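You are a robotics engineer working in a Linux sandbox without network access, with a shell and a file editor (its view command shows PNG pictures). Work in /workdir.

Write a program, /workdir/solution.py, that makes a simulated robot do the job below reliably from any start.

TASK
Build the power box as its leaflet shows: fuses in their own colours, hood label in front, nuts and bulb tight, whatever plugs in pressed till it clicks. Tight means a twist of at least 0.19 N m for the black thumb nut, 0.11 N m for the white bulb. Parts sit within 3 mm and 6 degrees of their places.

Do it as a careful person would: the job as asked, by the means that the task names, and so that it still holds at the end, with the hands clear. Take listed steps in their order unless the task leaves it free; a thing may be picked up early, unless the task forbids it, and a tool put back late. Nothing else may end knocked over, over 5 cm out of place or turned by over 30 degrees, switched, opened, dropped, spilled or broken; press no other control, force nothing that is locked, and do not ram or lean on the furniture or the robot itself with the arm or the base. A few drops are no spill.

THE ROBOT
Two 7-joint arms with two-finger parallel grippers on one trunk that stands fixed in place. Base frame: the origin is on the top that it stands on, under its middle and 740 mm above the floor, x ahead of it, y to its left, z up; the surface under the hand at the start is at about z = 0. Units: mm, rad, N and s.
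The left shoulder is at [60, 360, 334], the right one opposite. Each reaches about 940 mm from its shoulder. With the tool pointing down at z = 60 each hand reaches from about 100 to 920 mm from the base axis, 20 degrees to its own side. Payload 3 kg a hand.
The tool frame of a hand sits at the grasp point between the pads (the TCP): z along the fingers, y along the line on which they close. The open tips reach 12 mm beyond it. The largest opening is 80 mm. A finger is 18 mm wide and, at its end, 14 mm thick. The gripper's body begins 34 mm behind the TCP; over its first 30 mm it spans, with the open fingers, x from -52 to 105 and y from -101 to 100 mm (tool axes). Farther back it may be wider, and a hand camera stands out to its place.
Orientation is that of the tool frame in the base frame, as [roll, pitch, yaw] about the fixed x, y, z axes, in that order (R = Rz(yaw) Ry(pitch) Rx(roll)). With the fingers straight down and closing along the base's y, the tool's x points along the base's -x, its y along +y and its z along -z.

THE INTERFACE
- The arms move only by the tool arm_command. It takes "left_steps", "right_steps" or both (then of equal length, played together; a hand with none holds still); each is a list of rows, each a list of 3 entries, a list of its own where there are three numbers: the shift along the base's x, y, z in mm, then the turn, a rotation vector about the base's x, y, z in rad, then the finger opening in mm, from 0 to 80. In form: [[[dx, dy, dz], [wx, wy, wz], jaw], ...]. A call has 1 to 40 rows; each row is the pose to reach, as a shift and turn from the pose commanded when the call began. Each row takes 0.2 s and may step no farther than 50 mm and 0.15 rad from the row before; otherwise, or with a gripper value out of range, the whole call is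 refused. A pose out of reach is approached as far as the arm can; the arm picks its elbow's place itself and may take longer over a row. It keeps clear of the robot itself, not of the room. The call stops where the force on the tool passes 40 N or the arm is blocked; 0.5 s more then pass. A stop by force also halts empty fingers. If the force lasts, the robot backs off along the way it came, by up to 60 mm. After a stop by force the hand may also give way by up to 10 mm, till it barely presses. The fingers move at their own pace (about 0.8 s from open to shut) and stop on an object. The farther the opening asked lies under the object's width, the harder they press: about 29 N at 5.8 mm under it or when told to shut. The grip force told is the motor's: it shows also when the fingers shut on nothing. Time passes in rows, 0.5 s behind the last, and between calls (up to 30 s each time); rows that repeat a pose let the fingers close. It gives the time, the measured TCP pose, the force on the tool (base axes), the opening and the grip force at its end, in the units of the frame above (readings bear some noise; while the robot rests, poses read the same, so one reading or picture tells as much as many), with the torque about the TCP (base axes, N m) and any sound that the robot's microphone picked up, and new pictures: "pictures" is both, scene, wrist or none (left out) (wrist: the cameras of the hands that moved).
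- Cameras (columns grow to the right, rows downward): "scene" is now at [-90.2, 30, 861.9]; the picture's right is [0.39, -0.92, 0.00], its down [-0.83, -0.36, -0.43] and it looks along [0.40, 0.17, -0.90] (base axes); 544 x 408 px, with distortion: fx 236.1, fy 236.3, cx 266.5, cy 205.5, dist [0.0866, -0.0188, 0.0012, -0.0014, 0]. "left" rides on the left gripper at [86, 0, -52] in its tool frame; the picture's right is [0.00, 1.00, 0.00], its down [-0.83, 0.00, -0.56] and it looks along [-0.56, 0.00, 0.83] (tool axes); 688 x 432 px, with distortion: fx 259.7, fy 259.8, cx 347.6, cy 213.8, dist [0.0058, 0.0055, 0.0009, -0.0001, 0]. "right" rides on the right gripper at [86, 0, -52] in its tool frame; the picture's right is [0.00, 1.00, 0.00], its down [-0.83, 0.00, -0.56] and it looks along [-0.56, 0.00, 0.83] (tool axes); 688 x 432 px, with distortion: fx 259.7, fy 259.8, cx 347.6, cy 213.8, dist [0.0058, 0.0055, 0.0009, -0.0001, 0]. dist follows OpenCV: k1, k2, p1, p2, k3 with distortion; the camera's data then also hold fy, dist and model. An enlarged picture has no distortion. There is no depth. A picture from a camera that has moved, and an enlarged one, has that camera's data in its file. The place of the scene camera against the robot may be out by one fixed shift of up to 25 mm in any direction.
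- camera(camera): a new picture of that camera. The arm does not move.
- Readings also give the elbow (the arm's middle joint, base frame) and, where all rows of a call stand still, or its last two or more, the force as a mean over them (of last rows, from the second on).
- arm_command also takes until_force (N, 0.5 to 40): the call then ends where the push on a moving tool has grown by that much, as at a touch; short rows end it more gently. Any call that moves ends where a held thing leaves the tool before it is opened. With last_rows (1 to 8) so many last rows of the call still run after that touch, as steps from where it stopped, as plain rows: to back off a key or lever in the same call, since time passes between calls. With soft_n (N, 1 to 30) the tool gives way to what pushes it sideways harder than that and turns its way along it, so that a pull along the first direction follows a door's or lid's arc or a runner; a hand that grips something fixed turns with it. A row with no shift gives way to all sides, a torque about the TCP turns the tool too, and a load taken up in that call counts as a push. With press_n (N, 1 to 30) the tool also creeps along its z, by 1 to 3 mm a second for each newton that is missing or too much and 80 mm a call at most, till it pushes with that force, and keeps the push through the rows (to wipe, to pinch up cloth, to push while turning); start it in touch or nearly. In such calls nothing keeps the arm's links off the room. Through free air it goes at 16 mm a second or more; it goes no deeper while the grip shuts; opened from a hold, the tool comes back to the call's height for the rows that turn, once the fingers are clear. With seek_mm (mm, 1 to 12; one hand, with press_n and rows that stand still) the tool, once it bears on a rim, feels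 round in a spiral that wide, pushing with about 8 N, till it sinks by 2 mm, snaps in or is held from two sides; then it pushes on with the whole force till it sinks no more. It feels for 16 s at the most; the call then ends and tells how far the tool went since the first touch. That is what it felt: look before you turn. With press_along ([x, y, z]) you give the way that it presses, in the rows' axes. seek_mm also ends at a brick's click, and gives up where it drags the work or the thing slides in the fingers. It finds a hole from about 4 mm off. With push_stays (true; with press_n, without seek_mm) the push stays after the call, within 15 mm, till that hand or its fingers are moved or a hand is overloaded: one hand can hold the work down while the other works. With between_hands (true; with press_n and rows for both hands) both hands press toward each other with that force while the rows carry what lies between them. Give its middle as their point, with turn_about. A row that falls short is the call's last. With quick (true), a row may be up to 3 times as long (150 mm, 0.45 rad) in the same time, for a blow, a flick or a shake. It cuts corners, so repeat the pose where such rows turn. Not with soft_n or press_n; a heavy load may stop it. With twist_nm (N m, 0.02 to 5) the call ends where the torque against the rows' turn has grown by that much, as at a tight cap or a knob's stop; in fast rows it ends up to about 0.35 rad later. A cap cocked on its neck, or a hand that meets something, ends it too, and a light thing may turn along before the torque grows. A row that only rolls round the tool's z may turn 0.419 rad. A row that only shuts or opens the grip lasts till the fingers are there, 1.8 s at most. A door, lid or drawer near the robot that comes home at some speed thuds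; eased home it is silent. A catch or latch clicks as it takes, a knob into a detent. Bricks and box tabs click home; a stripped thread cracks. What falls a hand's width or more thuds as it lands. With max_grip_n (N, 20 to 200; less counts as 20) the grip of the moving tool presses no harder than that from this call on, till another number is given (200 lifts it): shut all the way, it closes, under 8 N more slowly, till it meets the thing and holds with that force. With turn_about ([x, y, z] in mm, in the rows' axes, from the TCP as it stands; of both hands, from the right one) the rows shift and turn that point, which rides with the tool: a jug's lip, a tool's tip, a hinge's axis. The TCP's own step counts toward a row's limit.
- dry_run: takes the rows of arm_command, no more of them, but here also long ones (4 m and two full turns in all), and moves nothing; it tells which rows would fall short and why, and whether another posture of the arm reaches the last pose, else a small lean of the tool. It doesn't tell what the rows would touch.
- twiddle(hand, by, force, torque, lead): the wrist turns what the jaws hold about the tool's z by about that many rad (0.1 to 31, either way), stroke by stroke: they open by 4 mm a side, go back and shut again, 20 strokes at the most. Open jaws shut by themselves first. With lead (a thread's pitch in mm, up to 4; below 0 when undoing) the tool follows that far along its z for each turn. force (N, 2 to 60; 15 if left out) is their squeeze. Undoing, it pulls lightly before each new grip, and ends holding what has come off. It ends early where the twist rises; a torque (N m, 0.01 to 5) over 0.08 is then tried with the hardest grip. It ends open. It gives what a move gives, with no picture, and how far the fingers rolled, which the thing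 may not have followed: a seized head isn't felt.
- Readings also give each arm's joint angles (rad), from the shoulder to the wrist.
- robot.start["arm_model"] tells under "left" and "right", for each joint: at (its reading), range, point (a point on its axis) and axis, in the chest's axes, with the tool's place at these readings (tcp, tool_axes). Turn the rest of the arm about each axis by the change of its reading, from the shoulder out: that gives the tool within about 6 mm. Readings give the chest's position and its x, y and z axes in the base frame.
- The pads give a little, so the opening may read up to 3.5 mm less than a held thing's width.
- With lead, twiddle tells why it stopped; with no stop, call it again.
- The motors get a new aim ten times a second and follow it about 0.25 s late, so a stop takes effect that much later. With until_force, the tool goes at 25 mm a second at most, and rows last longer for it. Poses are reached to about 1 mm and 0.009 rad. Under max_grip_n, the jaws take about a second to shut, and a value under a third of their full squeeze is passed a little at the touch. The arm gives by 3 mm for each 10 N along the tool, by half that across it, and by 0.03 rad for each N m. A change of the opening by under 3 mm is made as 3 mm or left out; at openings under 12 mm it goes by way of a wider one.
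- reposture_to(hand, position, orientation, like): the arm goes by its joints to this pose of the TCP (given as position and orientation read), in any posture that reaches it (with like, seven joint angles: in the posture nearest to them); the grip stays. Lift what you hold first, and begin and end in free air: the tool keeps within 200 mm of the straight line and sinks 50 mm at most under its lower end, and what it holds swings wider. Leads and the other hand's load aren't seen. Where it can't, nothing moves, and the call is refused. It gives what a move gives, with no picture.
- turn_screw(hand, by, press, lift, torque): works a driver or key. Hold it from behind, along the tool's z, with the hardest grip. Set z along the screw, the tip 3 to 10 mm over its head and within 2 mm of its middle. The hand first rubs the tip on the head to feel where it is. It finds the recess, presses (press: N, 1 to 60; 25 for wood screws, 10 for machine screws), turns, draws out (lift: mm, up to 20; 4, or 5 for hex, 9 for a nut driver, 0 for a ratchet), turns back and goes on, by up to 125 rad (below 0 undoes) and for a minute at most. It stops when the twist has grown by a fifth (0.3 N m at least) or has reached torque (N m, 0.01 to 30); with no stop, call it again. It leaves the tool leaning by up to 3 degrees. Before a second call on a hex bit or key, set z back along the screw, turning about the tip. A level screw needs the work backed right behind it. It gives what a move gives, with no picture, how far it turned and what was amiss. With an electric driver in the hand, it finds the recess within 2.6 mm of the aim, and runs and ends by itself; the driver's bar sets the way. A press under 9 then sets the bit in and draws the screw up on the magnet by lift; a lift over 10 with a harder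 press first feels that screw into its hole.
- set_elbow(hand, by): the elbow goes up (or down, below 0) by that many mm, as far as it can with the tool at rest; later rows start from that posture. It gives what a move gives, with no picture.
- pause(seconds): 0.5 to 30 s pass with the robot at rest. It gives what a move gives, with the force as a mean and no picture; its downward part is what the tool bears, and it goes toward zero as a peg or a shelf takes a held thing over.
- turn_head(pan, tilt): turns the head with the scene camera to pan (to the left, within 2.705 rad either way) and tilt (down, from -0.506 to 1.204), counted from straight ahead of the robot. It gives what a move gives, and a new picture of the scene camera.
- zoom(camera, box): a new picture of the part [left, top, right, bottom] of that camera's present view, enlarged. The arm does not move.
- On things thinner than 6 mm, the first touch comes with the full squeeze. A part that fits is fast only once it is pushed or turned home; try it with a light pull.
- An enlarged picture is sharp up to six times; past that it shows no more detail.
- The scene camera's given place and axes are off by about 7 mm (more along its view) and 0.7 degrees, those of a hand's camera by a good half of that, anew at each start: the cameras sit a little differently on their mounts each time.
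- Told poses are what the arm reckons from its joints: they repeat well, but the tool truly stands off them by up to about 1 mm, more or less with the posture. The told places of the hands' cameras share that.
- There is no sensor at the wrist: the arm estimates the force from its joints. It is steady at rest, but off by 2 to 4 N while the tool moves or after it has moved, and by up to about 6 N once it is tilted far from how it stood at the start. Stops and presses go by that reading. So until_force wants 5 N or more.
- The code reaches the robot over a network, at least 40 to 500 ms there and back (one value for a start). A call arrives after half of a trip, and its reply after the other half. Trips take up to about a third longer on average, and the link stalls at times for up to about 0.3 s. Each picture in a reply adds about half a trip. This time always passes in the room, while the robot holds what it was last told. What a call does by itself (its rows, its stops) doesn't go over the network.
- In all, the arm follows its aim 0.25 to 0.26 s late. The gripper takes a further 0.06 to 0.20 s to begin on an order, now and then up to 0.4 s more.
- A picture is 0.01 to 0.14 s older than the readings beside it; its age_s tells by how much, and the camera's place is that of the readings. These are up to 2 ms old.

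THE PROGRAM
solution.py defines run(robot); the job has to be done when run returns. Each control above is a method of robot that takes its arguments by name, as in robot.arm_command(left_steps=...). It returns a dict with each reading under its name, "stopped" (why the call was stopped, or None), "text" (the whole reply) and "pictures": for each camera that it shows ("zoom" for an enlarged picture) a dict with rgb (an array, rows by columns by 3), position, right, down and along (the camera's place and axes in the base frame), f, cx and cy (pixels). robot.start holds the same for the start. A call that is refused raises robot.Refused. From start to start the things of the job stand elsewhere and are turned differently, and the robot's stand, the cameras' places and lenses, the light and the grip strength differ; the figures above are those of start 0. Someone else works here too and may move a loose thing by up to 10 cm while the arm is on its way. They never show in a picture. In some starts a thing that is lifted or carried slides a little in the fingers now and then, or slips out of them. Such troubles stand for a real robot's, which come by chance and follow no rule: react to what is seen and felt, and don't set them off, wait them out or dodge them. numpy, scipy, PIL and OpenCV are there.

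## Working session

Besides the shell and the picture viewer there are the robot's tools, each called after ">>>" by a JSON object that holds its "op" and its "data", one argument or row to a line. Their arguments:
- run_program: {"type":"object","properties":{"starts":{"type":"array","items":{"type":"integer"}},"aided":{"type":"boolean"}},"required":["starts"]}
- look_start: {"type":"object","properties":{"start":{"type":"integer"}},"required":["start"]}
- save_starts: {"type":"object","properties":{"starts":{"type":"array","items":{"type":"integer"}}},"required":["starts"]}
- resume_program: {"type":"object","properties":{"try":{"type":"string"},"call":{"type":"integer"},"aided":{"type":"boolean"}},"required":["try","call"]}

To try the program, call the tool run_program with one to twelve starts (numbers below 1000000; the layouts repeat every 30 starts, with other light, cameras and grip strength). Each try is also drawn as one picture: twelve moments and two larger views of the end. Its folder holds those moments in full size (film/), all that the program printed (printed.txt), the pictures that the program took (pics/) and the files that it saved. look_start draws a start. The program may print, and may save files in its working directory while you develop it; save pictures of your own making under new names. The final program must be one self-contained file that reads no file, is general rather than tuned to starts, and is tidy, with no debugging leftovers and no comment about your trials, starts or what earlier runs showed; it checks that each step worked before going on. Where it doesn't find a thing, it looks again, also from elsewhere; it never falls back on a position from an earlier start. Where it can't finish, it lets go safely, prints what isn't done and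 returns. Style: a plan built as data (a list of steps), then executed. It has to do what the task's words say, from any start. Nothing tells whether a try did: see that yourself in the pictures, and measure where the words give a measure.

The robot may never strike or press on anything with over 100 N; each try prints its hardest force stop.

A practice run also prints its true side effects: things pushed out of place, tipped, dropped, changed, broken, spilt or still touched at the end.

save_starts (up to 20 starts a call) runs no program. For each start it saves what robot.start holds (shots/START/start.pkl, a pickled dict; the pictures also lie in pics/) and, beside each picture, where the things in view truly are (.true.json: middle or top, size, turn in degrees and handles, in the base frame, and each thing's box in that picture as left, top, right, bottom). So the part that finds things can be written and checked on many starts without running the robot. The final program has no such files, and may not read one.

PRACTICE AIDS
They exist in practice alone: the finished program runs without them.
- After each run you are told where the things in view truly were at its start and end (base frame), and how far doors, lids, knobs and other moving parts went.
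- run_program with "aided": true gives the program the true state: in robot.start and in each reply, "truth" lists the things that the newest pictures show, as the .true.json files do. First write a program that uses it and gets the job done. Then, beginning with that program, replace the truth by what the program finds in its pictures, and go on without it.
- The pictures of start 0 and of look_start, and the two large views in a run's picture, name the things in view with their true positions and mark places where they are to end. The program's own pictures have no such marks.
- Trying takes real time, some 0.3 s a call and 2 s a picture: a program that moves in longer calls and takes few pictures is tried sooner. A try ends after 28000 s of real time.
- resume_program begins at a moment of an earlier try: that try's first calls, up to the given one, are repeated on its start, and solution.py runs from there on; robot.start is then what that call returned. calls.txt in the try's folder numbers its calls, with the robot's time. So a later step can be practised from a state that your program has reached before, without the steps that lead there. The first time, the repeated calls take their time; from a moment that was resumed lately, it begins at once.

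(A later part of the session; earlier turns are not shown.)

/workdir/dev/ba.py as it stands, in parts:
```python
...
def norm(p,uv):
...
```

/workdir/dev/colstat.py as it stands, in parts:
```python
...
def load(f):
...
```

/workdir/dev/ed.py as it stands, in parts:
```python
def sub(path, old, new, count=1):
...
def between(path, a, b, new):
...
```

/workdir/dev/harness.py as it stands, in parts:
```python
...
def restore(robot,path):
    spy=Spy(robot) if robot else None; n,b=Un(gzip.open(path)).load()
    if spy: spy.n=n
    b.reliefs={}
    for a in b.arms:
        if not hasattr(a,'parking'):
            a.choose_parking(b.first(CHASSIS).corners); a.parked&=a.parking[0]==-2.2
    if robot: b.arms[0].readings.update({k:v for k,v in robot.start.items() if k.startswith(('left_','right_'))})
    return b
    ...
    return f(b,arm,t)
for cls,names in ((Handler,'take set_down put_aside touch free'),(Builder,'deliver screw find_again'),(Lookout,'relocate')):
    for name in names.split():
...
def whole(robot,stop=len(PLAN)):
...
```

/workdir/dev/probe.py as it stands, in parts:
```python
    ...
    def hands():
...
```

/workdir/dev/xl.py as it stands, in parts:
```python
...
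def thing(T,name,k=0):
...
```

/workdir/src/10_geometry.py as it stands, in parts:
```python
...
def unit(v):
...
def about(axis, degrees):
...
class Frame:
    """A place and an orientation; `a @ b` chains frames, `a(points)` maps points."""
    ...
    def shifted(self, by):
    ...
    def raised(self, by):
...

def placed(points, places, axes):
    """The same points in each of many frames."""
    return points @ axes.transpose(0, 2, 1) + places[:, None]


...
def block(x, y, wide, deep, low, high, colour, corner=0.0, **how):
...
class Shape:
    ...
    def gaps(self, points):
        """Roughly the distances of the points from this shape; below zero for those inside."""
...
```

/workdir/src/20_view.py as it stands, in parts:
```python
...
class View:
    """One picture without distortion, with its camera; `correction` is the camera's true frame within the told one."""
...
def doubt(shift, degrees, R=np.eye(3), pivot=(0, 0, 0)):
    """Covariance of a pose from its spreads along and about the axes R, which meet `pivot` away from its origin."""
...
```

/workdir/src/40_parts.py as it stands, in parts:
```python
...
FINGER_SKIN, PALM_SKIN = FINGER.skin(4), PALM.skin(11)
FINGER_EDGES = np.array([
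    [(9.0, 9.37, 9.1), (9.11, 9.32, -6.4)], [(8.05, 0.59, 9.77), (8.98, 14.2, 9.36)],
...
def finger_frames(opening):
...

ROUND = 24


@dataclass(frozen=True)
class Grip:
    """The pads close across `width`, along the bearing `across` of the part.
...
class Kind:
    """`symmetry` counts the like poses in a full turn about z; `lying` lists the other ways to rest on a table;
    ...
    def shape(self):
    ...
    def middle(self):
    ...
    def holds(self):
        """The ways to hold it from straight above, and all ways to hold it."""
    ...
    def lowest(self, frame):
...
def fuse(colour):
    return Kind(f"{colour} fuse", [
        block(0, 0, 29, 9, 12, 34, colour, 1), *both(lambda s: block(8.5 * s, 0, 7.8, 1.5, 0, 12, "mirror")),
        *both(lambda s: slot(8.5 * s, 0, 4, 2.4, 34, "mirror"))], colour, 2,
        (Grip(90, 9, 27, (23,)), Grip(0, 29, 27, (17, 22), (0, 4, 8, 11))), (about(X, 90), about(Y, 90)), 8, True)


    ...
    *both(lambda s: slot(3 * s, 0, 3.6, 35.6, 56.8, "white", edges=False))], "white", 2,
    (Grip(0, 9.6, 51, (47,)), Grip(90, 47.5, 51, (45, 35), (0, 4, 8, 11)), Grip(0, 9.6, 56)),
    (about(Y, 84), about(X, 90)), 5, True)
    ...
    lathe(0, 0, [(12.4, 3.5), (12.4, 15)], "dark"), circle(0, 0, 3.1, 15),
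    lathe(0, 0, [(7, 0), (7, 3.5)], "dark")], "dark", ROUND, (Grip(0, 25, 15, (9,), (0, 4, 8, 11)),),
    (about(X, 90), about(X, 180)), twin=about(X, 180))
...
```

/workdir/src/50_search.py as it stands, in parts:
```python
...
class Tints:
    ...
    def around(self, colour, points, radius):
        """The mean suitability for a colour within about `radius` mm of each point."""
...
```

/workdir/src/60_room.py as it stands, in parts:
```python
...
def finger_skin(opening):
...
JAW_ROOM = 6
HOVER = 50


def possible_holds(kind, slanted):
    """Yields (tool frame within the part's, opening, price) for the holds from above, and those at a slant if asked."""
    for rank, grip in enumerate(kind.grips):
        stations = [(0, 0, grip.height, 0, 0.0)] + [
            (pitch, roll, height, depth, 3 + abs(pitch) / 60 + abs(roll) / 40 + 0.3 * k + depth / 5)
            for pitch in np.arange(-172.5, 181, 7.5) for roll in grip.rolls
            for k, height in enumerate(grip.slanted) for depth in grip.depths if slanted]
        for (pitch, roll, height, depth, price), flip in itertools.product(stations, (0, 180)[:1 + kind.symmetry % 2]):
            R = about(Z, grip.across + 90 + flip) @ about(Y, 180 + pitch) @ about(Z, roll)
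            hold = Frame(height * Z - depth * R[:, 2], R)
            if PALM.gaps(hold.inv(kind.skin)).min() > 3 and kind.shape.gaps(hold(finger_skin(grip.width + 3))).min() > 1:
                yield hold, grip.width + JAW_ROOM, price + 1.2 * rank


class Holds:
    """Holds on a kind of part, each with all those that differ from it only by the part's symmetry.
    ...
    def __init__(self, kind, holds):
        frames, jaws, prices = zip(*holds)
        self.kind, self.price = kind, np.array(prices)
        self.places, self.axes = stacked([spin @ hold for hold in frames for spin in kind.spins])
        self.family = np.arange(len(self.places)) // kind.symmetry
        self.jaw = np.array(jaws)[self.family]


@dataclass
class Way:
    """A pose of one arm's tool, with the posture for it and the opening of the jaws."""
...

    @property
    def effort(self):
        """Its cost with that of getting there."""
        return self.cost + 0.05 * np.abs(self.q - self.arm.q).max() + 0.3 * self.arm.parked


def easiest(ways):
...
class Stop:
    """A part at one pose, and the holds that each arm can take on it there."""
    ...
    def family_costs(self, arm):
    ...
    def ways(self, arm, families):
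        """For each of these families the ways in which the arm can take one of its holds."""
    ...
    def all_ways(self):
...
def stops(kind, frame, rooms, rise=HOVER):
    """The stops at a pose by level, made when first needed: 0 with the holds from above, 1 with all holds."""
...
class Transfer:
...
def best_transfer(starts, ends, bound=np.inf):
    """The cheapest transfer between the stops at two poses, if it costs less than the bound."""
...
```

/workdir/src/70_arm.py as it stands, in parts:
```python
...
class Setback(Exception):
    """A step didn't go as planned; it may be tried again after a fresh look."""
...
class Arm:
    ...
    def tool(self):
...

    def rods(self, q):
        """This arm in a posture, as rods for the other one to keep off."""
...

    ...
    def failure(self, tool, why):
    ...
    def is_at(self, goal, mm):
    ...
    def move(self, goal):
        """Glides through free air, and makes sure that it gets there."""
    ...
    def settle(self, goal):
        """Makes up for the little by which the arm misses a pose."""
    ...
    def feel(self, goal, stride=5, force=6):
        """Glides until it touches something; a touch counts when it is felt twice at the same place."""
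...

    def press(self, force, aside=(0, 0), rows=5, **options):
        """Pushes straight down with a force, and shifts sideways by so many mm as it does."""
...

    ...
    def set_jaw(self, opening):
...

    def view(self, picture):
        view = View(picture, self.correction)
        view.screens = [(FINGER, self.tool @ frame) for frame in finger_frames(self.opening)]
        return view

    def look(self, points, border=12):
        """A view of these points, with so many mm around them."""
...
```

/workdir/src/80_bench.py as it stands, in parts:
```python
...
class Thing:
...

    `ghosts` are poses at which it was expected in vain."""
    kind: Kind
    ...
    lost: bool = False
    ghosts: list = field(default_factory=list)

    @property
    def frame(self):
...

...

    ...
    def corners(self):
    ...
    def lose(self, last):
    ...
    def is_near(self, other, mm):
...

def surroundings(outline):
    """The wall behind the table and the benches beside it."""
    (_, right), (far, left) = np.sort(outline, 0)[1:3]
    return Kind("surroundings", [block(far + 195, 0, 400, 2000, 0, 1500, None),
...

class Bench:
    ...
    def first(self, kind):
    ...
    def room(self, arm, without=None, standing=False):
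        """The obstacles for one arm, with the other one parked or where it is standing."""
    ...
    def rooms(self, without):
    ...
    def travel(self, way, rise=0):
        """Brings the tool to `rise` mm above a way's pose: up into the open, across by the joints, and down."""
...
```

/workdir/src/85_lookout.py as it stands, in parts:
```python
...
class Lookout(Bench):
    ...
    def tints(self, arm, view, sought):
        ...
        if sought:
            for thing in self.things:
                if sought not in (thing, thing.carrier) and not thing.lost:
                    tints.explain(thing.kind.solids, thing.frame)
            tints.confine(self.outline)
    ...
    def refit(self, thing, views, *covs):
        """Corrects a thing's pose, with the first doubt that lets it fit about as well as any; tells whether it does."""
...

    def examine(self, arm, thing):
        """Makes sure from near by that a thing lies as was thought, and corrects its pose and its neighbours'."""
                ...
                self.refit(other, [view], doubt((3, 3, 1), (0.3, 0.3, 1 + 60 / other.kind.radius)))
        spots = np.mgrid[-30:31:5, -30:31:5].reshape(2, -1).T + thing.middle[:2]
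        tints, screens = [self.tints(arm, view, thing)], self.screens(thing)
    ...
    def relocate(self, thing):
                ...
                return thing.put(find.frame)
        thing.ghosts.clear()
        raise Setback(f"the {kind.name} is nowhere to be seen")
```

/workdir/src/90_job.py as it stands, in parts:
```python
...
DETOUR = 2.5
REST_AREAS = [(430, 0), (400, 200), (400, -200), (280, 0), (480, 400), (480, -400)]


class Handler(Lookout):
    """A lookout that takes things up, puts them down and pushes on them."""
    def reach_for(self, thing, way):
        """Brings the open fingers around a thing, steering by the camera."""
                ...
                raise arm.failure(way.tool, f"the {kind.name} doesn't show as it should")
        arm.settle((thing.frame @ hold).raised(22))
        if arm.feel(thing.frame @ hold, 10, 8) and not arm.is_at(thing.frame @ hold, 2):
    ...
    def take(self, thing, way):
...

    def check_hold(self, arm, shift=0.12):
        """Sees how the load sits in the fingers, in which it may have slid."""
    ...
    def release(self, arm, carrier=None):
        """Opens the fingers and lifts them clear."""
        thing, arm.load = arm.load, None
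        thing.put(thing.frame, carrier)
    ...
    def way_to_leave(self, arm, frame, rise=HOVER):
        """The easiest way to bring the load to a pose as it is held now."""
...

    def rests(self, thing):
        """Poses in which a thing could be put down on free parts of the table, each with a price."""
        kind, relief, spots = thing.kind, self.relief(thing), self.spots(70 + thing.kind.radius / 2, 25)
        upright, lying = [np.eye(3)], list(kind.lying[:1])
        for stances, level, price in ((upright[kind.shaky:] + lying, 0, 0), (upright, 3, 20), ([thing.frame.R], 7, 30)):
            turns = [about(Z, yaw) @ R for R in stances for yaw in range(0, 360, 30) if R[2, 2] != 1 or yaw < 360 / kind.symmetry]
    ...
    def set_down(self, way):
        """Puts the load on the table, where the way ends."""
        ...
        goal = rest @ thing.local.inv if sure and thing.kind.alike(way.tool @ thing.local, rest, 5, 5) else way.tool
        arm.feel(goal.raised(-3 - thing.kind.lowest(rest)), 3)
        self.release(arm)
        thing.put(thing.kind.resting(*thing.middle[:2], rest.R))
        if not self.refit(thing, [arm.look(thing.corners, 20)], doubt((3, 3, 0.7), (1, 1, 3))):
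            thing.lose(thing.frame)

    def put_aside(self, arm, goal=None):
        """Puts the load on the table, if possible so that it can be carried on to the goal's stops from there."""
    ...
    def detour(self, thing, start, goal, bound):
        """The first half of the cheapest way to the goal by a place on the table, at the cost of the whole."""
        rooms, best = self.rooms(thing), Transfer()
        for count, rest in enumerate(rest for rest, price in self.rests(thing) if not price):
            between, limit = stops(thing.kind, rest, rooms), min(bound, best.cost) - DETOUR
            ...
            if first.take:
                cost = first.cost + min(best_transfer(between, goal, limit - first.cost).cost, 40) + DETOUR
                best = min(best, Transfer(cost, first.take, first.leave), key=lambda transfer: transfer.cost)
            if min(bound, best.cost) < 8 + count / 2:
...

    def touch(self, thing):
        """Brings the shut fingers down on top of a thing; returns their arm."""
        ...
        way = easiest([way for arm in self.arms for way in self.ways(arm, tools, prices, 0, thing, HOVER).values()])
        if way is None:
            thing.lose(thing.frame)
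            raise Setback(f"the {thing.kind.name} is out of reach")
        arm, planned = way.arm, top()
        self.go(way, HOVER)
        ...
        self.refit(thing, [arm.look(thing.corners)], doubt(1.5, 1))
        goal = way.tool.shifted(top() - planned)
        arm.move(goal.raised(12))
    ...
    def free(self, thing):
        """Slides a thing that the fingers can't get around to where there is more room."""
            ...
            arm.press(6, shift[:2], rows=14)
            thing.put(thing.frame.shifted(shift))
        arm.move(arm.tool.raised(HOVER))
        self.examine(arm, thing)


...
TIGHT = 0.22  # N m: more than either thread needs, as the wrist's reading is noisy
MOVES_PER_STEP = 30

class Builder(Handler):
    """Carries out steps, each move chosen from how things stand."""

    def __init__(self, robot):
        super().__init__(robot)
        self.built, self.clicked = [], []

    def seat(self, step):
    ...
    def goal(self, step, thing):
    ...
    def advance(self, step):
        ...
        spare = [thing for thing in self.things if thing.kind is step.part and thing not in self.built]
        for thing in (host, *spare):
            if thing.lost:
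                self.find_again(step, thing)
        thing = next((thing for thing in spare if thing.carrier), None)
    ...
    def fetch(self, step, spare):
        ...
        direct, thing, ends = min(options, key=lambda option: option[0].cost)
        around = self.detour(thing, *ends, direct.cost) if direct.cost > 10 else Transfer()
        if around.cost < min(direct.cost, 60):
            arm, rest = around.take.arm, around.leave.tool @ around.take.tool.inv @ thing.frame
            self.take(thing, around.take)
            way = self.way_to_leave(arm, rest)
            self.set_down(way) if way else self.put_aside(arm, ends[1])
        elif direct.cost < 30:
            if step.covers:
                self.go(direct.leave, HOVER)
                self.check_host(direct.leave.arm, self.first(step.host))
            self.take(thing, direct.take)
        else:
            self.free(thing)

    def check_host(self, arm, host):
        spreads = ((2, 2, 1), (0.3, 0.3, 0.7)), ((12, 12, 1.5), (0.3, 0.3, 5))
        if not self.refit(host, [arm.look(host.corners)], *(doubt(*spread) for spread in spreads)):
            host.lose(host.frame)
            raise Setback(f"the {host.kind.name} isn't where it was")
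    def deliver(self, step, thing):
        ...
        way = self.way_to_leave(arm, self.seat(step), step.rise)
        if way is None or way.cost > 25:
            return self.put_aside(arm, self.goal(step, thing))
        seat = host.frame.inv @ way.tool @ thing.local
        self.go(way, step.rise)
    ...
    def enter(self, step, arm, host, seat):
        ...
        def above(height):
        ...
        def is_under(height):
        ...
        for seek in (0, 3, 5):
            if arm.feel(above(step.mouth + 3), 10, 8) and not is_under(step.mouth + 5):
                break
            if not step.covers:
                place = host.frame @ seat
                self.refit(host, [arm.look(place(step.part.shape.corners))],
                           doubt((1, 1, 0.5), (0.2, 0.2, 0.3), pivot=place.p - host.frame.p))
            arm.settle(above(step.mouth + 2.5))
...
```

```bash
cd /workdir && cat dev/ed.py && cat > dev/e2.py <<'EOF'
from ed import *
sub('40','''FINGER_EDGES = np''','''PAD = np.array([(x, 0, z) for x in np.arange(-8.5, 9) for z in np.arange(-6, 11.3)])
FINGER_EDGES = np''')
sub('40','Grip(0, 29, 27, (17, 22), (0, 4, 8, 11)))','Grip(0, 29, 27, (17, 22, 27), DEPTHS))')
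sub('40','Grip(90, 47.5, 51, (45, 35), (0, 4, 8, 11))','Grip(90, 47.5, 51, (45, 35, 53), DEPTHS)')
sub('40','(9,), (0, 4, 8, 11))','(9,), DEPTHS)')
sub('40','ROUND = 24\n','ROUND = 24\nDEPTHS = (0, 4, 8, 11, 13, 15, 17)\n')
sub('60','+ 0.3 * k + depth / 5)','+ 0.3 * k + depth / 10)')
sub('60','''            if PALM.gaps(hold.inv(kind.skin)).min() > 3 and kind.shape.gaps(hold(finger_skin(grip.width + 3))).min() > 1:
                yield hold, grip.width + JAW_ROOM, price + 1.2 * rank
''','''            area = (kind.shape.gaps(hold(PAD + (grip.width / 2 - 1) * Y)) < 0).sum() if price else np.inf
            if area > 6 and PALM.gaps(hold.inv(kind.skin)).min() > 3 and kind.shape.gaps(hold(finger_skin(grip.width + 3))).min() > 1:
                yield hold, grip.width + JAW_ROOM, price + 1.2 * rank + 40 / area
''')
# neighbours
sub('80','''    `ghosts` are poses at which it was expected in vain."""''','''    `ghosts` are poses at which it was expected in vain, `searches` counts how often it wasn't found anywhere."""''')
sub('80','''    ghosts: list = field(default_factory=list)
''','''    ghosts: list = field(default_factory=list)
    searches: int = 0
''')
sub('80','''

def surroundings''','''
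    def bears(self, other):
        return not other.carrier and self.kind.shape.gaps(self.frame.inv(other.frame.p[None]))[0] < 0


def surroundings''')
between('85','''    def examine(self''','''        spots = np.mgrid[-30''','''    def check_neighbours(self, arm, thing, view):
        """Corrects the poses of the things around one; any that is gone is lost, with all that stood in it."""
        for other in self.things:
            cov = doubt((3, 3, 1), (0.3, 0.3, 1 + 60 / other.kind.radius))
            if not other.is_near(thing, 30) or other.carrier or other.lost or other.kind is LEAFLET or self.refit(other, [view], cov):
                continue
            fit = self.fit(other, [arm.look(other.corners)], cov)
            if fit.support < 0.15 and fit.shown > 40:
                for gone in [other, *filter(other.bears, self.things)]:
                    gone.lose(gone.frame)
                raise Setback(f"the {other.kind.name} isn't where it was")

    def examine(self, arm, thing):
        """Makes sure from near by that a thing lies as was thought, and corrects its pose and its neighbours'."""
        kind, view = thing.kind, arm.look(thing.corners, 50)
        self.check_neighbours(arm, thing, view)
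''')
sub('85','''        thing.ghosts.clear()
''','''        thing.ghosts, thing.searches = [], thing.searches + 1
''')
sub('90','''        for thing in (host, *spare):
            if thing.lost:
''','''        for thing in self.things:
            if thing.lost and (thing in (host, *spare) or not thing.searches):
''')
sub('90','''        upright, lying = [np.eye(3)], list(kind.lying[:1])
''','''        upright = [np.eye(3)]
        lying = [R for k, R in enumerate(kind.lying) if k == 0 or abs(R[2] @ thing.frame.R[2]) > 0.95 > -R[2, 2]]
''')
sub('90','''        arm.feel(goal.raised(-3 - thing.kind.lowest(rest)), 3)
''','''        arm.feel(goal.raised(-3 - thing.kind.lowest(rest)), 3)
        if arm.tool.p[2] > goal.p[2] + 6:
            self.fixtures.append(Kind("obstacle", [block(*thing.middle[:2], 70, 70, 0, arm.tool.p[2] - goal.p[2], None)], None))
            arm.move(goal.raised(HOVER))
            raise Setback(f"something is in the way of the {thing.kind.name}")
''')
sub('90','''                cost = first.cost + min(best_transfer(between, goal, limit - first.cost).cost, 40) + DETOUR
''','''                cost = first.cost + best_transfer(between, goal, limit - first.cost).cost + DETOUR
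''')
sub('90','''            if arm.feel(above(step.mouth + 3), 10, 8) and not is_under(step.mouth + 5):
                break
''','''            arm.feel(above(step.mouth + 3), 10, 8)
            if not is_under(step.mouth + 6):
                arm.failures.append(above(0))
                arm.move(above(step.rise))
                raise arm.failure(above(0), f"the {step.part.name} can't be brought down this way")
''')
sub('90','MOVES_PER_STEP = 30','MOVES_PER_STEP = 40')
EOF
cd dev && python e2.py && grep -n "def between" -A8 ed.py | head -12; sed -n '/def check_neighbours/,/tints, screens/p' ../src/85_lookout.py; ls ../runs/040_start121/state_* | tr '\n' ' ' | sed 's#../runs/040_start121/##g'
```

```text
def sub(path, old, new, count=1):
    import glob
    path=glob.glob(f'/workdir/src/{path}*')[0] if path[0].isdigit() else path
    s=open(path).read(); assert old in s, (path, old); open(path,'w').write(s.replace(old,new,count))
def between(path, a, b, new):
    import glob
    path=glob.glob(f'/workdir/src/{path}*')[0] if path[0].isdigit() else path
    s=open(path).read(); i=s.index(a); j=s.index(b,i) if b else len(s); open(path,'w').write(s[:i]+new+s[j:])
5:def between(path, a, b, new):
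6-    import glob
7-    path=glob.glob(f'/workdir/src/{path}*')[0] if path[0].isdigit() else path
8-    s=open(path).read(); i=s.index(a); j=s.index(b,i) if b else len(s); open(path,'w').write(s[:i]+new+s[j:])
    def check_neighbours(self, arm, thing, view):
        """Corrects the poses of the things around one; any that is gone is lost, with all that stood in it."""
        for other in self.things:
            cov = doubt((3, 3, 1), (0.3, 0.3, 1 + 60 / other.kind.radius))
            if not other.is_near(thing, 30) or other.carrier or other.lost or other.kind is LEAFLET or self.refit(other, [view], cov):
                continue
            fit = self.fit(other, [arm.look(other.corners)], cov)
            if fit.support < 0.15 and fit.shown > 40:
                for gone in [other, *filter(other.bears, self.things)]:
                    gone.lose(gone.frame)
                raise Setback(f"the {other.kind.name} isn't where it was")

    def examine(self, arm, thing):
        """Makes sure from near by that a thing lies as was thought, and corrects its pose and its neighbours'."""
        kind, view = thing.kind, arm.look(thing.corners, 50)
        self.check_neighbours(arm, thing, view)
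        spots = np.mgrid[-30:31:5, -30:31:5].reshape(2, -1).T + thing.middle[:2]
        tints, screens = [self.tints(arm, view, thing)], self.screens(thing)
state_0034.pkl state_0053.pkl state_0068.pkl state_0090.pkl state_0106.pkl state_0121.pkl state_0136.pkl state_0149.pkl state_0170.pkl state_0184.pkl state_0194.pkl state_0211.pkl state_0227.pkl state_0242.pkl state_0264.pkl state_0278.pkl state_0294.pkl state_0311.pkl state_0325.pkl state_0350.pkl state_0369.pkl state_0386.pkl state_0406.pkl state_0444.pkl state_0474.pkl state_0494.pkl state_0516.pkl state_0538.pkl state_0558.pkl state_0583.pkl state_0603.pkl state_0626.pkl state_0646.pkl state_0670.pkl state_0693.pkl state_0713.pkl state_0735.pkl state_0755.pkl state_0777.pkl state_0799.pkl state_0820.pkl state_0842.pkl state_0860.pkl state_0888.pkl state_0910.pkl state_0932.pkl state_0951.pkl state_0973.pkl state_0995.pkl state_1018.pkl state_1040.pkl 
```

```bash
cd /workdir && cat > dev/e3.py <<'EOF'
from ed import *
between('90','''    def touch(self''','''        if way is None:
            thing.lose(thing.frame)
            raise Setback(f"the {thing.kind.name} is out''','''    def way_to_touch(self, thing):
        leans = [(about(Z, yaw) @ about(Y, 180 + pitch), pitch) for pitch in (0, 20, -20, 40, -40) for yaw in range(0, 360, 15)]
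        tools = [Frame(thing.top - R @ (7 * np.sign(R[2, 0]) * -bool(pitch), 0, TIPS), R) for R, pitch in leans]
        prices = [abs(pitch) / 10 for _, pitch in leans]
        return easiest([way for arm in self.arms for way in self.ways(arm, tools, prices, 0, thing, HOVER).values()])

    def touch(self, thing):
        """Brings the shut fingers down on top of a thing; returns their arm."""
        way = self.way_to_touch(thing)
''')
sub('90','way.arm, top()','way.arm, thing.top')
sub('90','shifted(top() - planned)','shifted(thing.top - planned)')
sub('80','''    @property
    def height_doubt''','''    @property
    def top(self):
        return np.r_[self.middle[:2], self.corners[:, 2].max()]

    @property
    def height_doubt''')
sub('90','''            thing.put(thing.frame.shifted(shift))
        arm.move''','''            thing.put(thing.frame.shifted(shift))
        else:
            arm.failures += [arm.tool] * 2
        arm.move''')
between('90','''        around = self.detour''','''    def check_host''','''        around = self.detour(thing, *ends, direct.cost) if direct.cost > 10 else Transfer()
        plan, self.expected = min(direct, around, key=lambda transfer: transfer.cost), 10
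        nudge = plan.take and plan.take.cost > 10 and self.way_to_touch(thing)
        if plan.take is None or nudge and nudge.cost + 10 < plan.take.cost:
            self.free(thing)
        elif plan is around:
            rest = plan.leave.tool @ plan.take.tool.inv @ thing.frame
            self.take(thing, plan.take)
            way = self.way_to_leave(plan.take.arm, rest)
            self.set_down(way) if way else self.put_aside(plan.take.arm, ends[1])
        else:
            self.expected = plan.leave.cost
            if step.covers:
                self.go(plan.leave, HOVER)
                self.check_host(plan.leave.arm, self.first(step.host))
            self.take(thing, plan.take)

''')
sub('90','way.cost > 25:','way.cost > self.expected + 15:')
sub('90','''        self.built, self.clicked = [], []
''','''        self.built, self.clicked, self.expected = [], [], 0
''')
sub('90','''    """Carries out steps, each move chosen from how things stand."""''','''    """Carries out steps, each move chosen from how things stand; `expected` is what the next way in should cost."""''')
sub('/workdir/dev/harness.py','''    b.reliefs={}
''','''    b.reliefs={}; b.__dict__.setdefault('expected',10)
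''')
EOF
cd dev && python e3.py && cat > plan1.py <<'EOF'
from harness import *
import glob
def show(w): return '%s %.1f z%s jaw%.0f'%(w.arm.side,w.cost,np.round(w.tool.R[:,2],2),w.jaw) if w else None
def plan(path):
    b=restore(None,path); step=PLAN[len(b.built)]; t0=time.process_time()
    spare=[t for t in b.things if t.kind is step.part and t not in b.built]
    t=spare[0]
    if t.carrier: print(path,'carried',t.carrier); return
    ends=stops(step.part,t.frame,b.rooms(t)),b.goal(step,t)
    d=best_transfer(*ends); a=b.detour(t,*ends,d.cost) if d.cost>10 else Transfer()
    print(path.split('/')[-2:],step.name,t.frame,'\n  direct %.1f'%d.cost,show(d.take),show(d.leave),'\n  around %.1f'%a.cost,show(a.take),show(a.leave),'touch',show(b.way_to_touch(t)),'cpu %.1f'%(time.process_time()-t0))
if __name__=='__main__':
    for k in (RED_FUSE,BOARD,NUT,CELL,PLUG,BULB,RELAY,PLATE,HOOD):
        t0=time.process_time(); print(k.name,[len(h.price) for h in k.holds],'%.1f'%(time.process_time()-t0),end='; ')
    print()
    for p in sys.argv[1:]: plan('/workdir/runs/'+p+'.pkl')
EOF
for s in 141 143 122 138 121; do grep -n "==== done\|== state" ../runs/040_start$s/log.txt | grep -A1 "cell 6\|relay into\|blue fuse into" | grep state | tr '\n' ' '; echo; done
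```

```text
283:== state 0232 call 232 
276:== state 0224 call 224 
324:== state 0266 call 266 986:== state 0799 call 799 1024:== state 0829 call 829 
381:== state 0300 call 300 461:== state 0363 call 363 731:== state 0554 call 554 
295:== state 0242 call 242 381:== state 0311 call 311 477:== state 0386 call 386 
```

```bash
cd /workdir/dev && python plan1.py 040_start141/state_0232 040_start143/state_0224 040_start122/state_0266 040_start138/state_0363 040_start121/state_0386 040_start121/state_0474 040_start121/state_0444
```

```text
red fuse [2, 1097] 0.3; charger board [3, 846] 0.3; thumb nut [1, 289] 0.1; cell [1, 194] 0.1; plug [1, 282] 0.2; bulb [1, 158] 0.5; relay [3, 291] 0.2; contact plate [2, 80] 0.0; hood [4, 114] 0.2; 
['040_start141', 'state_0232.pkl'] red fuse into the red holder [ 337.1 -182.4    3.5] [-11.8  -0.1  90.6] 
  direct inf None None 
  around inf None None touch right 0.3 z[-0. -0. -1.] jaw0 cpu 13.0
['040_start143', 'state_0224.pkl'] red fuse into the red holder [435.4  41.3  14.4] [-158.4   89.9  160.7] 
  direct inf None None 
  around 16.2 left 1.0 z[-0.1  -0.09 -0.99] jaw15 left 0.0 z[-0.07 -0.11 -0.99] jaw15 touch left 0.0 z[-0.  0. -1.] jaw0 cpu 2.2
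['040_start122', 'state_0266.pkl'] red fuse into the red holder [504.3 214.6   2.6] [-18.4   1.1  84. ] 
  direct inf None None 
  around inf None None touch left 0.3 z[ 0. -0. -1.] jaw0 cpu 6.9
['040_start138', 'state_0363.pkl'] relay into its socket [  29.9 -228.4   -0.2] [135.    0.3  -0. ] 
  direct inf None None 
  around 32.1 left 17.3 z[ 0.5 -0.5 -0.7] jaw34 left 0.4 z[-0.71  0.   -0.71] jaw34 touch right 7.0 z[ 0.17 -0.62 -0.77] jaw0 cpu 5.9
['040_start121', 'state_0386.pkl'] charger board into its slot [ 432.3 -478.4    5.1] [89.2  2.4  0. ] 
  direct 12.2 right 0.2 z[ 0.01  0.46 -0.89] jaw54 right 4.9 z[-0.25 -0.44 -0.87] jaw54 
  around inf None None touch right 0.0 z[ 0.  0. -1.] jaw0 cpu 2.4
['040_start121', 'state_0474.pkl'] charger board into its slot [ 601.4 -475.     2.3] [-57.6  84.7   2.7] 
  direct inf None None 
  around inf None None touch right 0.0 z[ 0. -0. -1.] jaw0 cpu 8.6
['040_start121', 'state_0444.pkl'] charger board into its slot [440.5 175.3   0. ] [0. 0. 0.] 
  direct 3.3 left 0.3 z[ 0. -0. -1.] jaw54 left 1.1 z[ 0.    0.01 -1.  ] jaw54 
  around inf None None touch right 0.0 z[-0.  0. -1.] jaw0 cpu 0.3
```

```bash
cd /workdir/dev && cat > t1.py <<'EOF'
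from plan1 import *
b=restore(None,'/workdir/runs/'+sys.argv[1]+'.pkl'); step=PLAN[len(b.built)]
t=[t for t in b.things if t.kind is step.part and t not in b.built][0]
rooms=b.rooms(t); H=step.part.holds[1]
s=stops(step.part,t.frame,rooms)(1); g=b.goal(step,t)(1)
print(t.frame, t.kind.lowest(t.frame), b.seat(step))
def tab(s):
    out={}
    for arm in rooms:
        c=s.family_costs(arm)
        for f in np.flatnonzero(np.isfinite(c)):
            R=H.axes[f*step.part.symmetry]; ang=round(np.degrees(np.arccos(-R[2,2])),1)
            out.setdefault((arm.side,H.jaw[f*step.part.symmetry],ang),[]).append(round(c[f]+H.price[f],1))
    return {k:(len(v),min(v)) for k,v in sorted(out.items()) if k[1]>20}
print(tab(s)); print(tab(g))
EOF
python t1.py 040_start141/state_0232 | sed 's/np.float64//g' | cut -c1-1500
```

```text
[ 337.1 -182.4    3.5] [-11.8  -0.1  90.6] -1.369816307571981 [144.  159.   17.5] [176.1   0.   -0.1]
{('left', np.int64(35), (60.0)): (5, (8.8)), ('left', np.int64(35), (67.5)): (16, (7.7)), ('left', np.int64(35), (75.0)): (12, (8.5)), ('left', np.int64(35), (82.5)): (18, (8.2)), ('left', np.int64(35), (90.0)): (18, (8.4)), ('left', np.int64(35), (97.5)): (18, (9.2)), ('left', np.int64(35), (105.0)): (6, (12.5)), ('right', np.int64(35), (60.0)): (5, (8.8)), ('right', np.int64(35), (67.5)): (16, (7.7)), ('right', np.int64(35), (75.0)): (12, (8.5)), ('right', np.int64(35), (82.5)): (18, (8.2)), ('right', np.int64(35), (90.0)): (18, (8.4)), ('right', np.int64(35), (97.5)): (18, (9.2)), ('right', np.int64(35), (105.0)): (6, (12.5))}
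{('left', np.int64(35), (0.0)): (9, (7.6)), ('left', np.int64(35), (7.5)): (22, (7.4)), ('left', np.int64(35), (15.0)): (26, (7.3)), ('left', np.int64(35), (22.5)): (30, (7.6)), ('left', np.int64(35), (30.0)): (30, (8.9)), ('left', np.int64(35), (37.5)): (18, (17.3)), ('right', np.int64(35), (0.0)): (9, (7.6)), ('right', np.int64(35), (7.5)): (22, (7.4)), ('right', np.int64(35), (15.0)): (26, (7.3)), ('right', np.int64(35), (22.5)): (30, (7.6)), ('right', np.int64(35), (30.0)): (30, (8.9)), ('right', np.int64(35), (37.5)): (18, (17.3))}
```

```bash
cd /workdir && cat > dev/e4.py <<'EOF'
from ed import *
sub('60','''        self.jaw = np.array(jaws)[self.family]
''','''        self.jaw = np.array(jaws)[self.family]

    def frame(self, index):
        return Frame(self.places[index], self.axes[index])
''')
s=open('/workdir/src/60_room.py').read()+'''

def hands_clear(tools, jaws):
    """Whether two hands clear each other, holding or just opened, and as either one draws back."""
    for (first, second), (jaw, other) in zip(itertools.permutations(tools), itertools.permutations(jaws)):
        relative = first.inv @ second
        points = relative(np.vstack([finger_skin(other), finger_skin(other - JAW_ROOM), PALM_SKIN]))
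        for shift in (0, *(back * way for back in (12, 30, 60) for way in (Z, -relative.R[:, 2]))):
            fingers = (FINGER.gaps(f.inv(points + shift)).min() for f in finger_frames(jaw) + finger_frames(jaw - JAW_ROOM))
            if any(gap < 2.5 for gap in fingers) or PALM.gaps(points + shift).min() < 8:
                return False
    return True


def exchanges(holds, costs, end, taker):
    """Yields, the cheaper ones first, pairs of holds by which a part can be handed to an arm that leaves it at a stop.

    Each comes as its cost, the indices of the giver's and the taker's hold, and the taker's way to the stop."""
    onward = (end.holds.price + end.family_costs(taker))[end.holds.family]
    first, second = np.flatnonzero(np.isfinite(costs)), np.flatnonzero(np.isfinite(onward))
    facing = holds.axes[first, :, 2] @ end.holds.axes[second, :, 2].T
    floor = np.where(facing < -0.17, costs[first, None] + onward[second] + 2 * (1 + facing), np.inf).ravel()
    variety = np.random.default_rng(len(taker.failures)).uniform(0, 3, floor.shape)
    for k in np.argsort(floor + variety)[:min(500, np.isfinite(floor).sum())]:
        i, j = first[k // len(second)], second[k % len(second)]
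        if hands_clear((holds.frame(i), end.holds.frame(j)), (holds.jaw[i], end.holds.jaw[j])):
            leave = easiest(*end.ways(taker, [end.holds.family[j]]))
            if leave:
                yield HAND_OVER + end.holds.price[end.holds.family[j]] + leave.cost, i, j, leave


def best_exchange(start, end):
    """A cheap transfer between two stops in which the part changes hands."""
    best, holds = Transfer(), start.holds
    for giver, taker in itertools.permutations(start.rooms):
        for cost, i, _, leave in itertools.islice(exchanges(holds, holds.price[holds.family] + start.costs[giver], end, taker), 12):
            take = easiest(*start.ways(giver, [holds.family[i]]))
            if take and cost + holds.price[holds.family[i]] + take.effort < best.cost:
                best = Transfer(cost + holds.price[holds.family[i]] + take.effort, take, leave)
    return best
'''
open('/workdir/src/60_room.py','w').write(s)
sub('60','HOVER = 50\n','HOVER = 50\nHAND_OVER = 7\n')
sub('70','''    def view(self, picture):
        view = View(picture, self.correction)
        view.screens = [(FINGER, self.tool @ frame) for frame in finger_frames(self.opening)]
''','''    def fingers(self):
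        return [(FINGER, self.tool @ frame) for frame in finger_frames(self.opening)]

    def view(self, picture):
        view = View(picture, self.correction)
        view.screens = self.fingers()
''')
sub('70','''    def press(self''','''    def close_in(self, start, goal):
        """Takes the open fingers over the last stretch to a hold."""
        self.settle(start)
        if self.feel(goal, 10, 8) and not self.is_at(goal, 2):
            raise self.failure(goal, "the fingers met something")
        self.settle(goal)

    def grasp(self, thing):
        """Shuts the fingers, which stand open around a thing, and makes it the load; tells whether they got it."""
        jaw, across = self.jaw, self.tool.R[:, 1]
        self.set_jaw(0)
        if abs(self.opening + JAW_ROOM - jaw) > 4.5:
            self.set_jaw(jaw)
            return False
        thing.put(thing.frame.shifted(across * (across @ (self.tool.p - thing.middle))), self)
        self.load = thing
        return True

    def let_loose(self):
        self.load = None
        self.set_jaw(self.opening + JAW_ROOM + 0.5)

    def press(self''')
between('90','''        arm.settle((thing.frame @ hold).raised(22))''','''    def check_hold''','''        arm.close_in((thing.frame @ hold).raised(22), thing.frame @ hold)

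    def take(self, thing, way):
        arm = way.arm
        self.reach_for(thing, way)
        if not arm.grasp(thing):
            thing.lose(thing.frame)
            raise arm.failure(way.tool, f"the fingers didn't get hold of the {thing.kind.name}")
        arm.move(arm.tool.raised(HOVER))
        self.check_hold(arm, 0.5)

''')
between('90','''        thing, arm.load = arm.load, None''','''    def rests''','''        arm.load.put(arm.load.frame, carrier)
        arm.let_loose()
        arm.move(arm.tool.raised(HOVER - 10))

    def way_to_leave(self, arm, frame, rise=HOVER):
        """The easiest way to bring the load to a pose as it is held now."""
        return easiest(Stop(arm.holds, frame, {arm: self.room(arm)}, rise).all_ways())

    def meeting(self, giver, holds, jaws):
        """Where two hands can have these holds in the air: the giver's way there, and the taker's to a little short of it."""
        a, b = (hold.R[:, 2] for hold in holds)
        across, ahead = unit(a - b), unit(np.cross(a - b, holds[0].R[:, 0] / 100 - a - b))
        R = about(Z, 180 * (giver.side == "left")) @ [ahead, across, np.cross(ahead, across)]
        frames = [Frame(place, about(Y, -lean) @ about(X, roll) @ R) @ Frame(-holds[0].p)
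                  for place in MEETINGS for lean in range(-30, 91, 30) for roll in (0, 20, -20)]
        near, far = ([self.ways(arm, [frame @ hold @ behind(mm) for frame in frames], 0, jaw)
                      for arm, hold, jaw in zip((giver, self.other(giver)), holds, jaws)] for mm in (0, APART))
        good = [i for i in near[0] if all(i in n and i in f and np.abs(n[i].q - f[i].q).max() < 0.9 for n, f in zip(near, far))]
        good.sort(key=lambda i: sum(ways[i].cost for ways in near + far) + frames[i].p[2] / 100)
        return good and (near[0][good[0]], far[1][good[0]])

    def hand_over(self, give, start):
        """Passes the load to the other hand, given the ways to their meeting."""
        giver, taker, thing = give.arm, start.arm, give.arm.load
        hold = (give.tool @ thing.local).inv @ start.tool @ behind(-APART)
        self.go(give)
        if not self.check_hold(giver) or not hands_clear((giver.tool, thing.frame @ hold), (giver.opening + JAW_ROOM - 1, start.jaw - 1)):
            raise taker.failure(start.tool, f"the {thing.kind.name} had shifted in the fingers")
        self.travel(start)
        try:
            taker.move(thing.frame @ hold @ behind(30))
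            view = taker.look(thing.corners)
            view.screens += [*giver.fingers(), (PALM, giver.tool)]
            self.refit(thing, [view], doubt(1.2, 0.7))
            taker.close_in(thing.frame @ hold @ behind(30), thing.frame @ hold)
            if not taker.grasp(thing):
                raise taker.failure(taker.tool, f"the other hand didn't get hold of the {thing.kind.name}")
            giver.let_loose()
        finally:
            empty = taker if giver.load else giver
            empty.move(empty.tool @ behind(APART))
        self.check_hold(taker, 0.5)

    def pass_on(self, arm, goal):
        """Gives a load that can't go to the goal's stops to the other hand, or else puts it aside; returns the cost of the way in."""
        holds, end = arm.holds, goal(1)
        for _, i, j, leave in itertools.islice(exchanges(holds, np.zeros(1), end, self.other(arm)), 6):
            ways = self.meeting(arm, (holds.frame(i), end.holds.frame(j)), (holds.jaw[i], end.holds.jaw[j]))
            if ways:
                self.hand_over(*ways)
                return leave.cost
        self.put_aside(arm, goal)
        return 0

''')
sub('70','''    def rods(self''','''    @property
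    def holds(self):
        """The hold that it has on its load."""
        return Holds(self.load.kind, [(self.load.local.inv, self.opening + JAW_ROOM, 0)])

    def rods(self''')
sub('10','''def placed(''','''def behind(mm):
    """A tool's frame, drawn back along its own axis."""
    return Frame(-mm * Z)


def placed(''')
sub('90','''(480, -400)]
''','''(480, -400)]
MEETINGS = [(x, y, z) for x in (400, 490) for y in (0, 130, -130) for z in (190, 280)]
APART = 150
''')
sub('90','''        plan, self.expected = min(direct, around, key=lambda transfer: transfer.cost), 10
''','''        across = best_exchange(ends[0](1), ends[1](1)) if min(direct.cost, around.cost) > 16 else Transfer()
        plan, self.expected = min(direct, around, across, key=lambda transfer: transfer.cost), 10
''')
sub('90','''        else:
            self.expected = plan.leave.cost
''','''        elif plan is across:
            self.take(thing, plan.take)
            self.expected = self.pass_on(plan.take.arm, ends[1])
        else:
            self.expected = plan.leave.cost
''')
sub('90','''            return self.put_aside(arm, self.goal(step, thing))
        seat =''','''            self.expected = self.pass_on(arm, self.goal(step, thing))
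            return
        seat =''')
sub('90','''                cost = first.cost + best_transfer(between, goal, limit - first.cost).cost + DETOUR
''','''                gain = np.linalg.norm(thing.middle[:2] - REST_AREAS[0]) - np.linalg.norm(rest.p[:2] - REST_AREAS[0])
                cost = first.cost + min(best_transfer(between, goal, limit - first.cost).cost, 40 if gain > 120 else np.inf) + DETOUR
''')
sub('90','''        """The first half of the cheapest way to the goal by a place on the table, at the cost of the whole."""''','''        """The first half of the cheapest way to the goal by a place on the table, at the cost of the whole.

        A place well toward the table's middle, where both hands can get at the thing, will do without a known way on."""''')
sub('/workdir/dev/harness.py',"'take set_down put_aside touch free'","'take set_down put_aside touch free hand_over pass_on'")
sub('/workdir/dev/plan1.py',"    print(path.split","    t1=time.process_time(); e=best_exchange(ends[0](1),ends[1](1)); print('  across %.1f'%e.cost,show(e.take),show(e.leave),'cpu %.1f'%(time.process_time()-t1))\n    if e.take: meet(b,t,e,ends[1])\n    print(path.split")
sub('/workdir/dev/plan1.py',"def plan(","""def meet(b,t,e,goal):
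    arm=e.take.arm; hold=t.frame.inv@e.take.tool; holds=Holds(t.kind,[(hold,e.take.jaw,0)]); end=goal(1); t1=time.process_time()
    for c,i,j,leave in itertools.islice(exchanges(holds,np.zeros(1),end,b.other(arm)),3):
        w=b.meeting(arm,(holds.frame(i),end.holds.frame(j)),(holds.jaw[i],end.holds.jaw[j]))
        print('    meet %.1f'%c,np.round(hold.p,1),np.round(end.holds.places[j],1),[show(x) for x in w],w and w[0].tool.p.round(),'cpu %.1f'%(time.process_time()-t1))
def plan(""")
EOF
cd dev && python e4.py && python plan1.py 040_start141/state_0232 040_start143/state_0224 040_start122/state_0266 040_start138/state_0363 040_start121/state_0474
```

```text
red fuse [2, 1097] 0.3; charger board [3, 846] 0.3; thumb nut [1, 289] 0.1; cell [1, 194] 0.1; plug [1, 282] 0.2; bulb [1, 158] 0.6; relay [3, 291] 0.2; contact plate [2, 80] 0.0; hood [4, 114] 0.2; 
  across 23.4 left 1.0 z[ 0.    0.01 -1.  ] jaw35 right 0.4 z[-0.02 -0.26 -0.97] jaw35 cpu 1.9
    meet 14.6 [ 0. 11. 17.] [-0.  -3.4 39.6] ['left 0.1 z[-0.42 -0.54 -0.73] jaw35', 'right 0.1 z[-0.15  0.95 -0.26] jaw35'] [ 490. -130.  190.] cpu 0.8
    meet 15.2 [ 0. 11. 17.] [-0.  -3.9 41.5] ['left 0.1 z[-0.42 -0.54 -0.73] jaw35', 'right 0.1 z[-0.15  0.95 -0.26] jaw35'] [ 490. -130.  190.] cpu 1.5
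    meet 14.9 [ 0. 11. 17.] [-0. -5. 39.] ['left 0.1 z[-0.4  -0.59 -0.7 ] jaw35', 'right 0.1 z[-0.12  0.97 -0.21] jaw35'] [ 490. -130.  190.] cpu 2.2
['040_start141', 'state_0232.pkl'] red fuse into the red holder [ 337.1 -182.4    3.5] [-11.8  -0.1  90.6] 
  direct inf None None 
  around 50.9 left 0.4 z[ 0.08  0.38 -0.92] jaw35 left 0.1 z[-0.    0.38 -0.92] jaw35 touch right 0.3 z[-0. -0. -1.] jaw0 cpu 17.0
  across inf None None cpu 0.5
['040_start143', 'state_0224.pkl'] red fuse into the red holder [435.4  41.3  14.4] [-158.4   89.9  160.7] 
  direct inf None None 
  around 16.2 left 1.0 z[-0.1  -0.09 -0.99] jaw15 left 0.0 z[-0.07 -0.11 -0.99] jaw15 touch left 0.0 z[-0.  0. -1.] jaw0 cpu 2.8
  across inf None None cpu 0.0
['040_start122', 'state_0266.pkl'] red fuse into the red holder [504.3 214.6   2.6] [-18.4   1.1  84. ] 
  direct inf None None 
  around inf None None touch left 0.3 z[ 0. -0. -1.] jaw0 cpu 6.8
  across inf None None cpu 0.0
['040_start138', 'state_0363.pkl'] relay into its socket [  29.9 -228.4   -0.2] [135.    0.3  -0. ] 
  direct inf None None 
  around 32.1 left 17.3 z[ 0.5 -0.5 -0.7] jaw34 left 0.4 z[-0.71  0.   -0.71] jaw34 touch right 7.0 z[ 0.17 -0.62 -0.77] jaw0 cpu 6.0
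  across 24.6 right 0.1 z[ 0.18 -0.3  -0.94] jaw54 left 0.6 z[ 0.    0.01 -1.  ] jaw54 cpu 0.6
    meet 15.0 [-10.6   0.   32.2] [-0.  0. 58.] ['right 0.2 z[-0.3   0.79 -0.53] jaw54', 'left 0.1 z[-0.3  -0.79 -0.53] jaw54'] [490. 130. 190.] cpu 1.0
    meet 15.7 [-10.6   0.   32.2] [-0.  0. 61.] ['right 0.2 z[-0.3   0.79 -0.53] jaw54', 'left 0.1 z[-0.3  -0.79 -0.53] jaw54'] [490. 130. 190.] cpu 1.8
    meet 16.9 [-10.6   0.   32.2] [ 4.2 -0.  55.2] ['right 0.3 z[-0.05  0.99 -0.09] jaw54', 'left 0.1 z[-0.36 -0.69 -0.63] jaw54'] [ 490. -130.  190.] cpu 2.8
['040_start121', 'state_0474.pkl'] charger board into its slot [ 601.4 -475.     2.3] [-57.6  84.7   2.7] 
  direct inf None None 
  around 50.3 right 0.0 z[-0.02  0.04 -1.  ] jaw54 right 0.0 z[-0.02  0.01 -1.  ] jaw54 touch right 0.0 z[ 0. -0. -1.] jaw0 cpu 12.2
```

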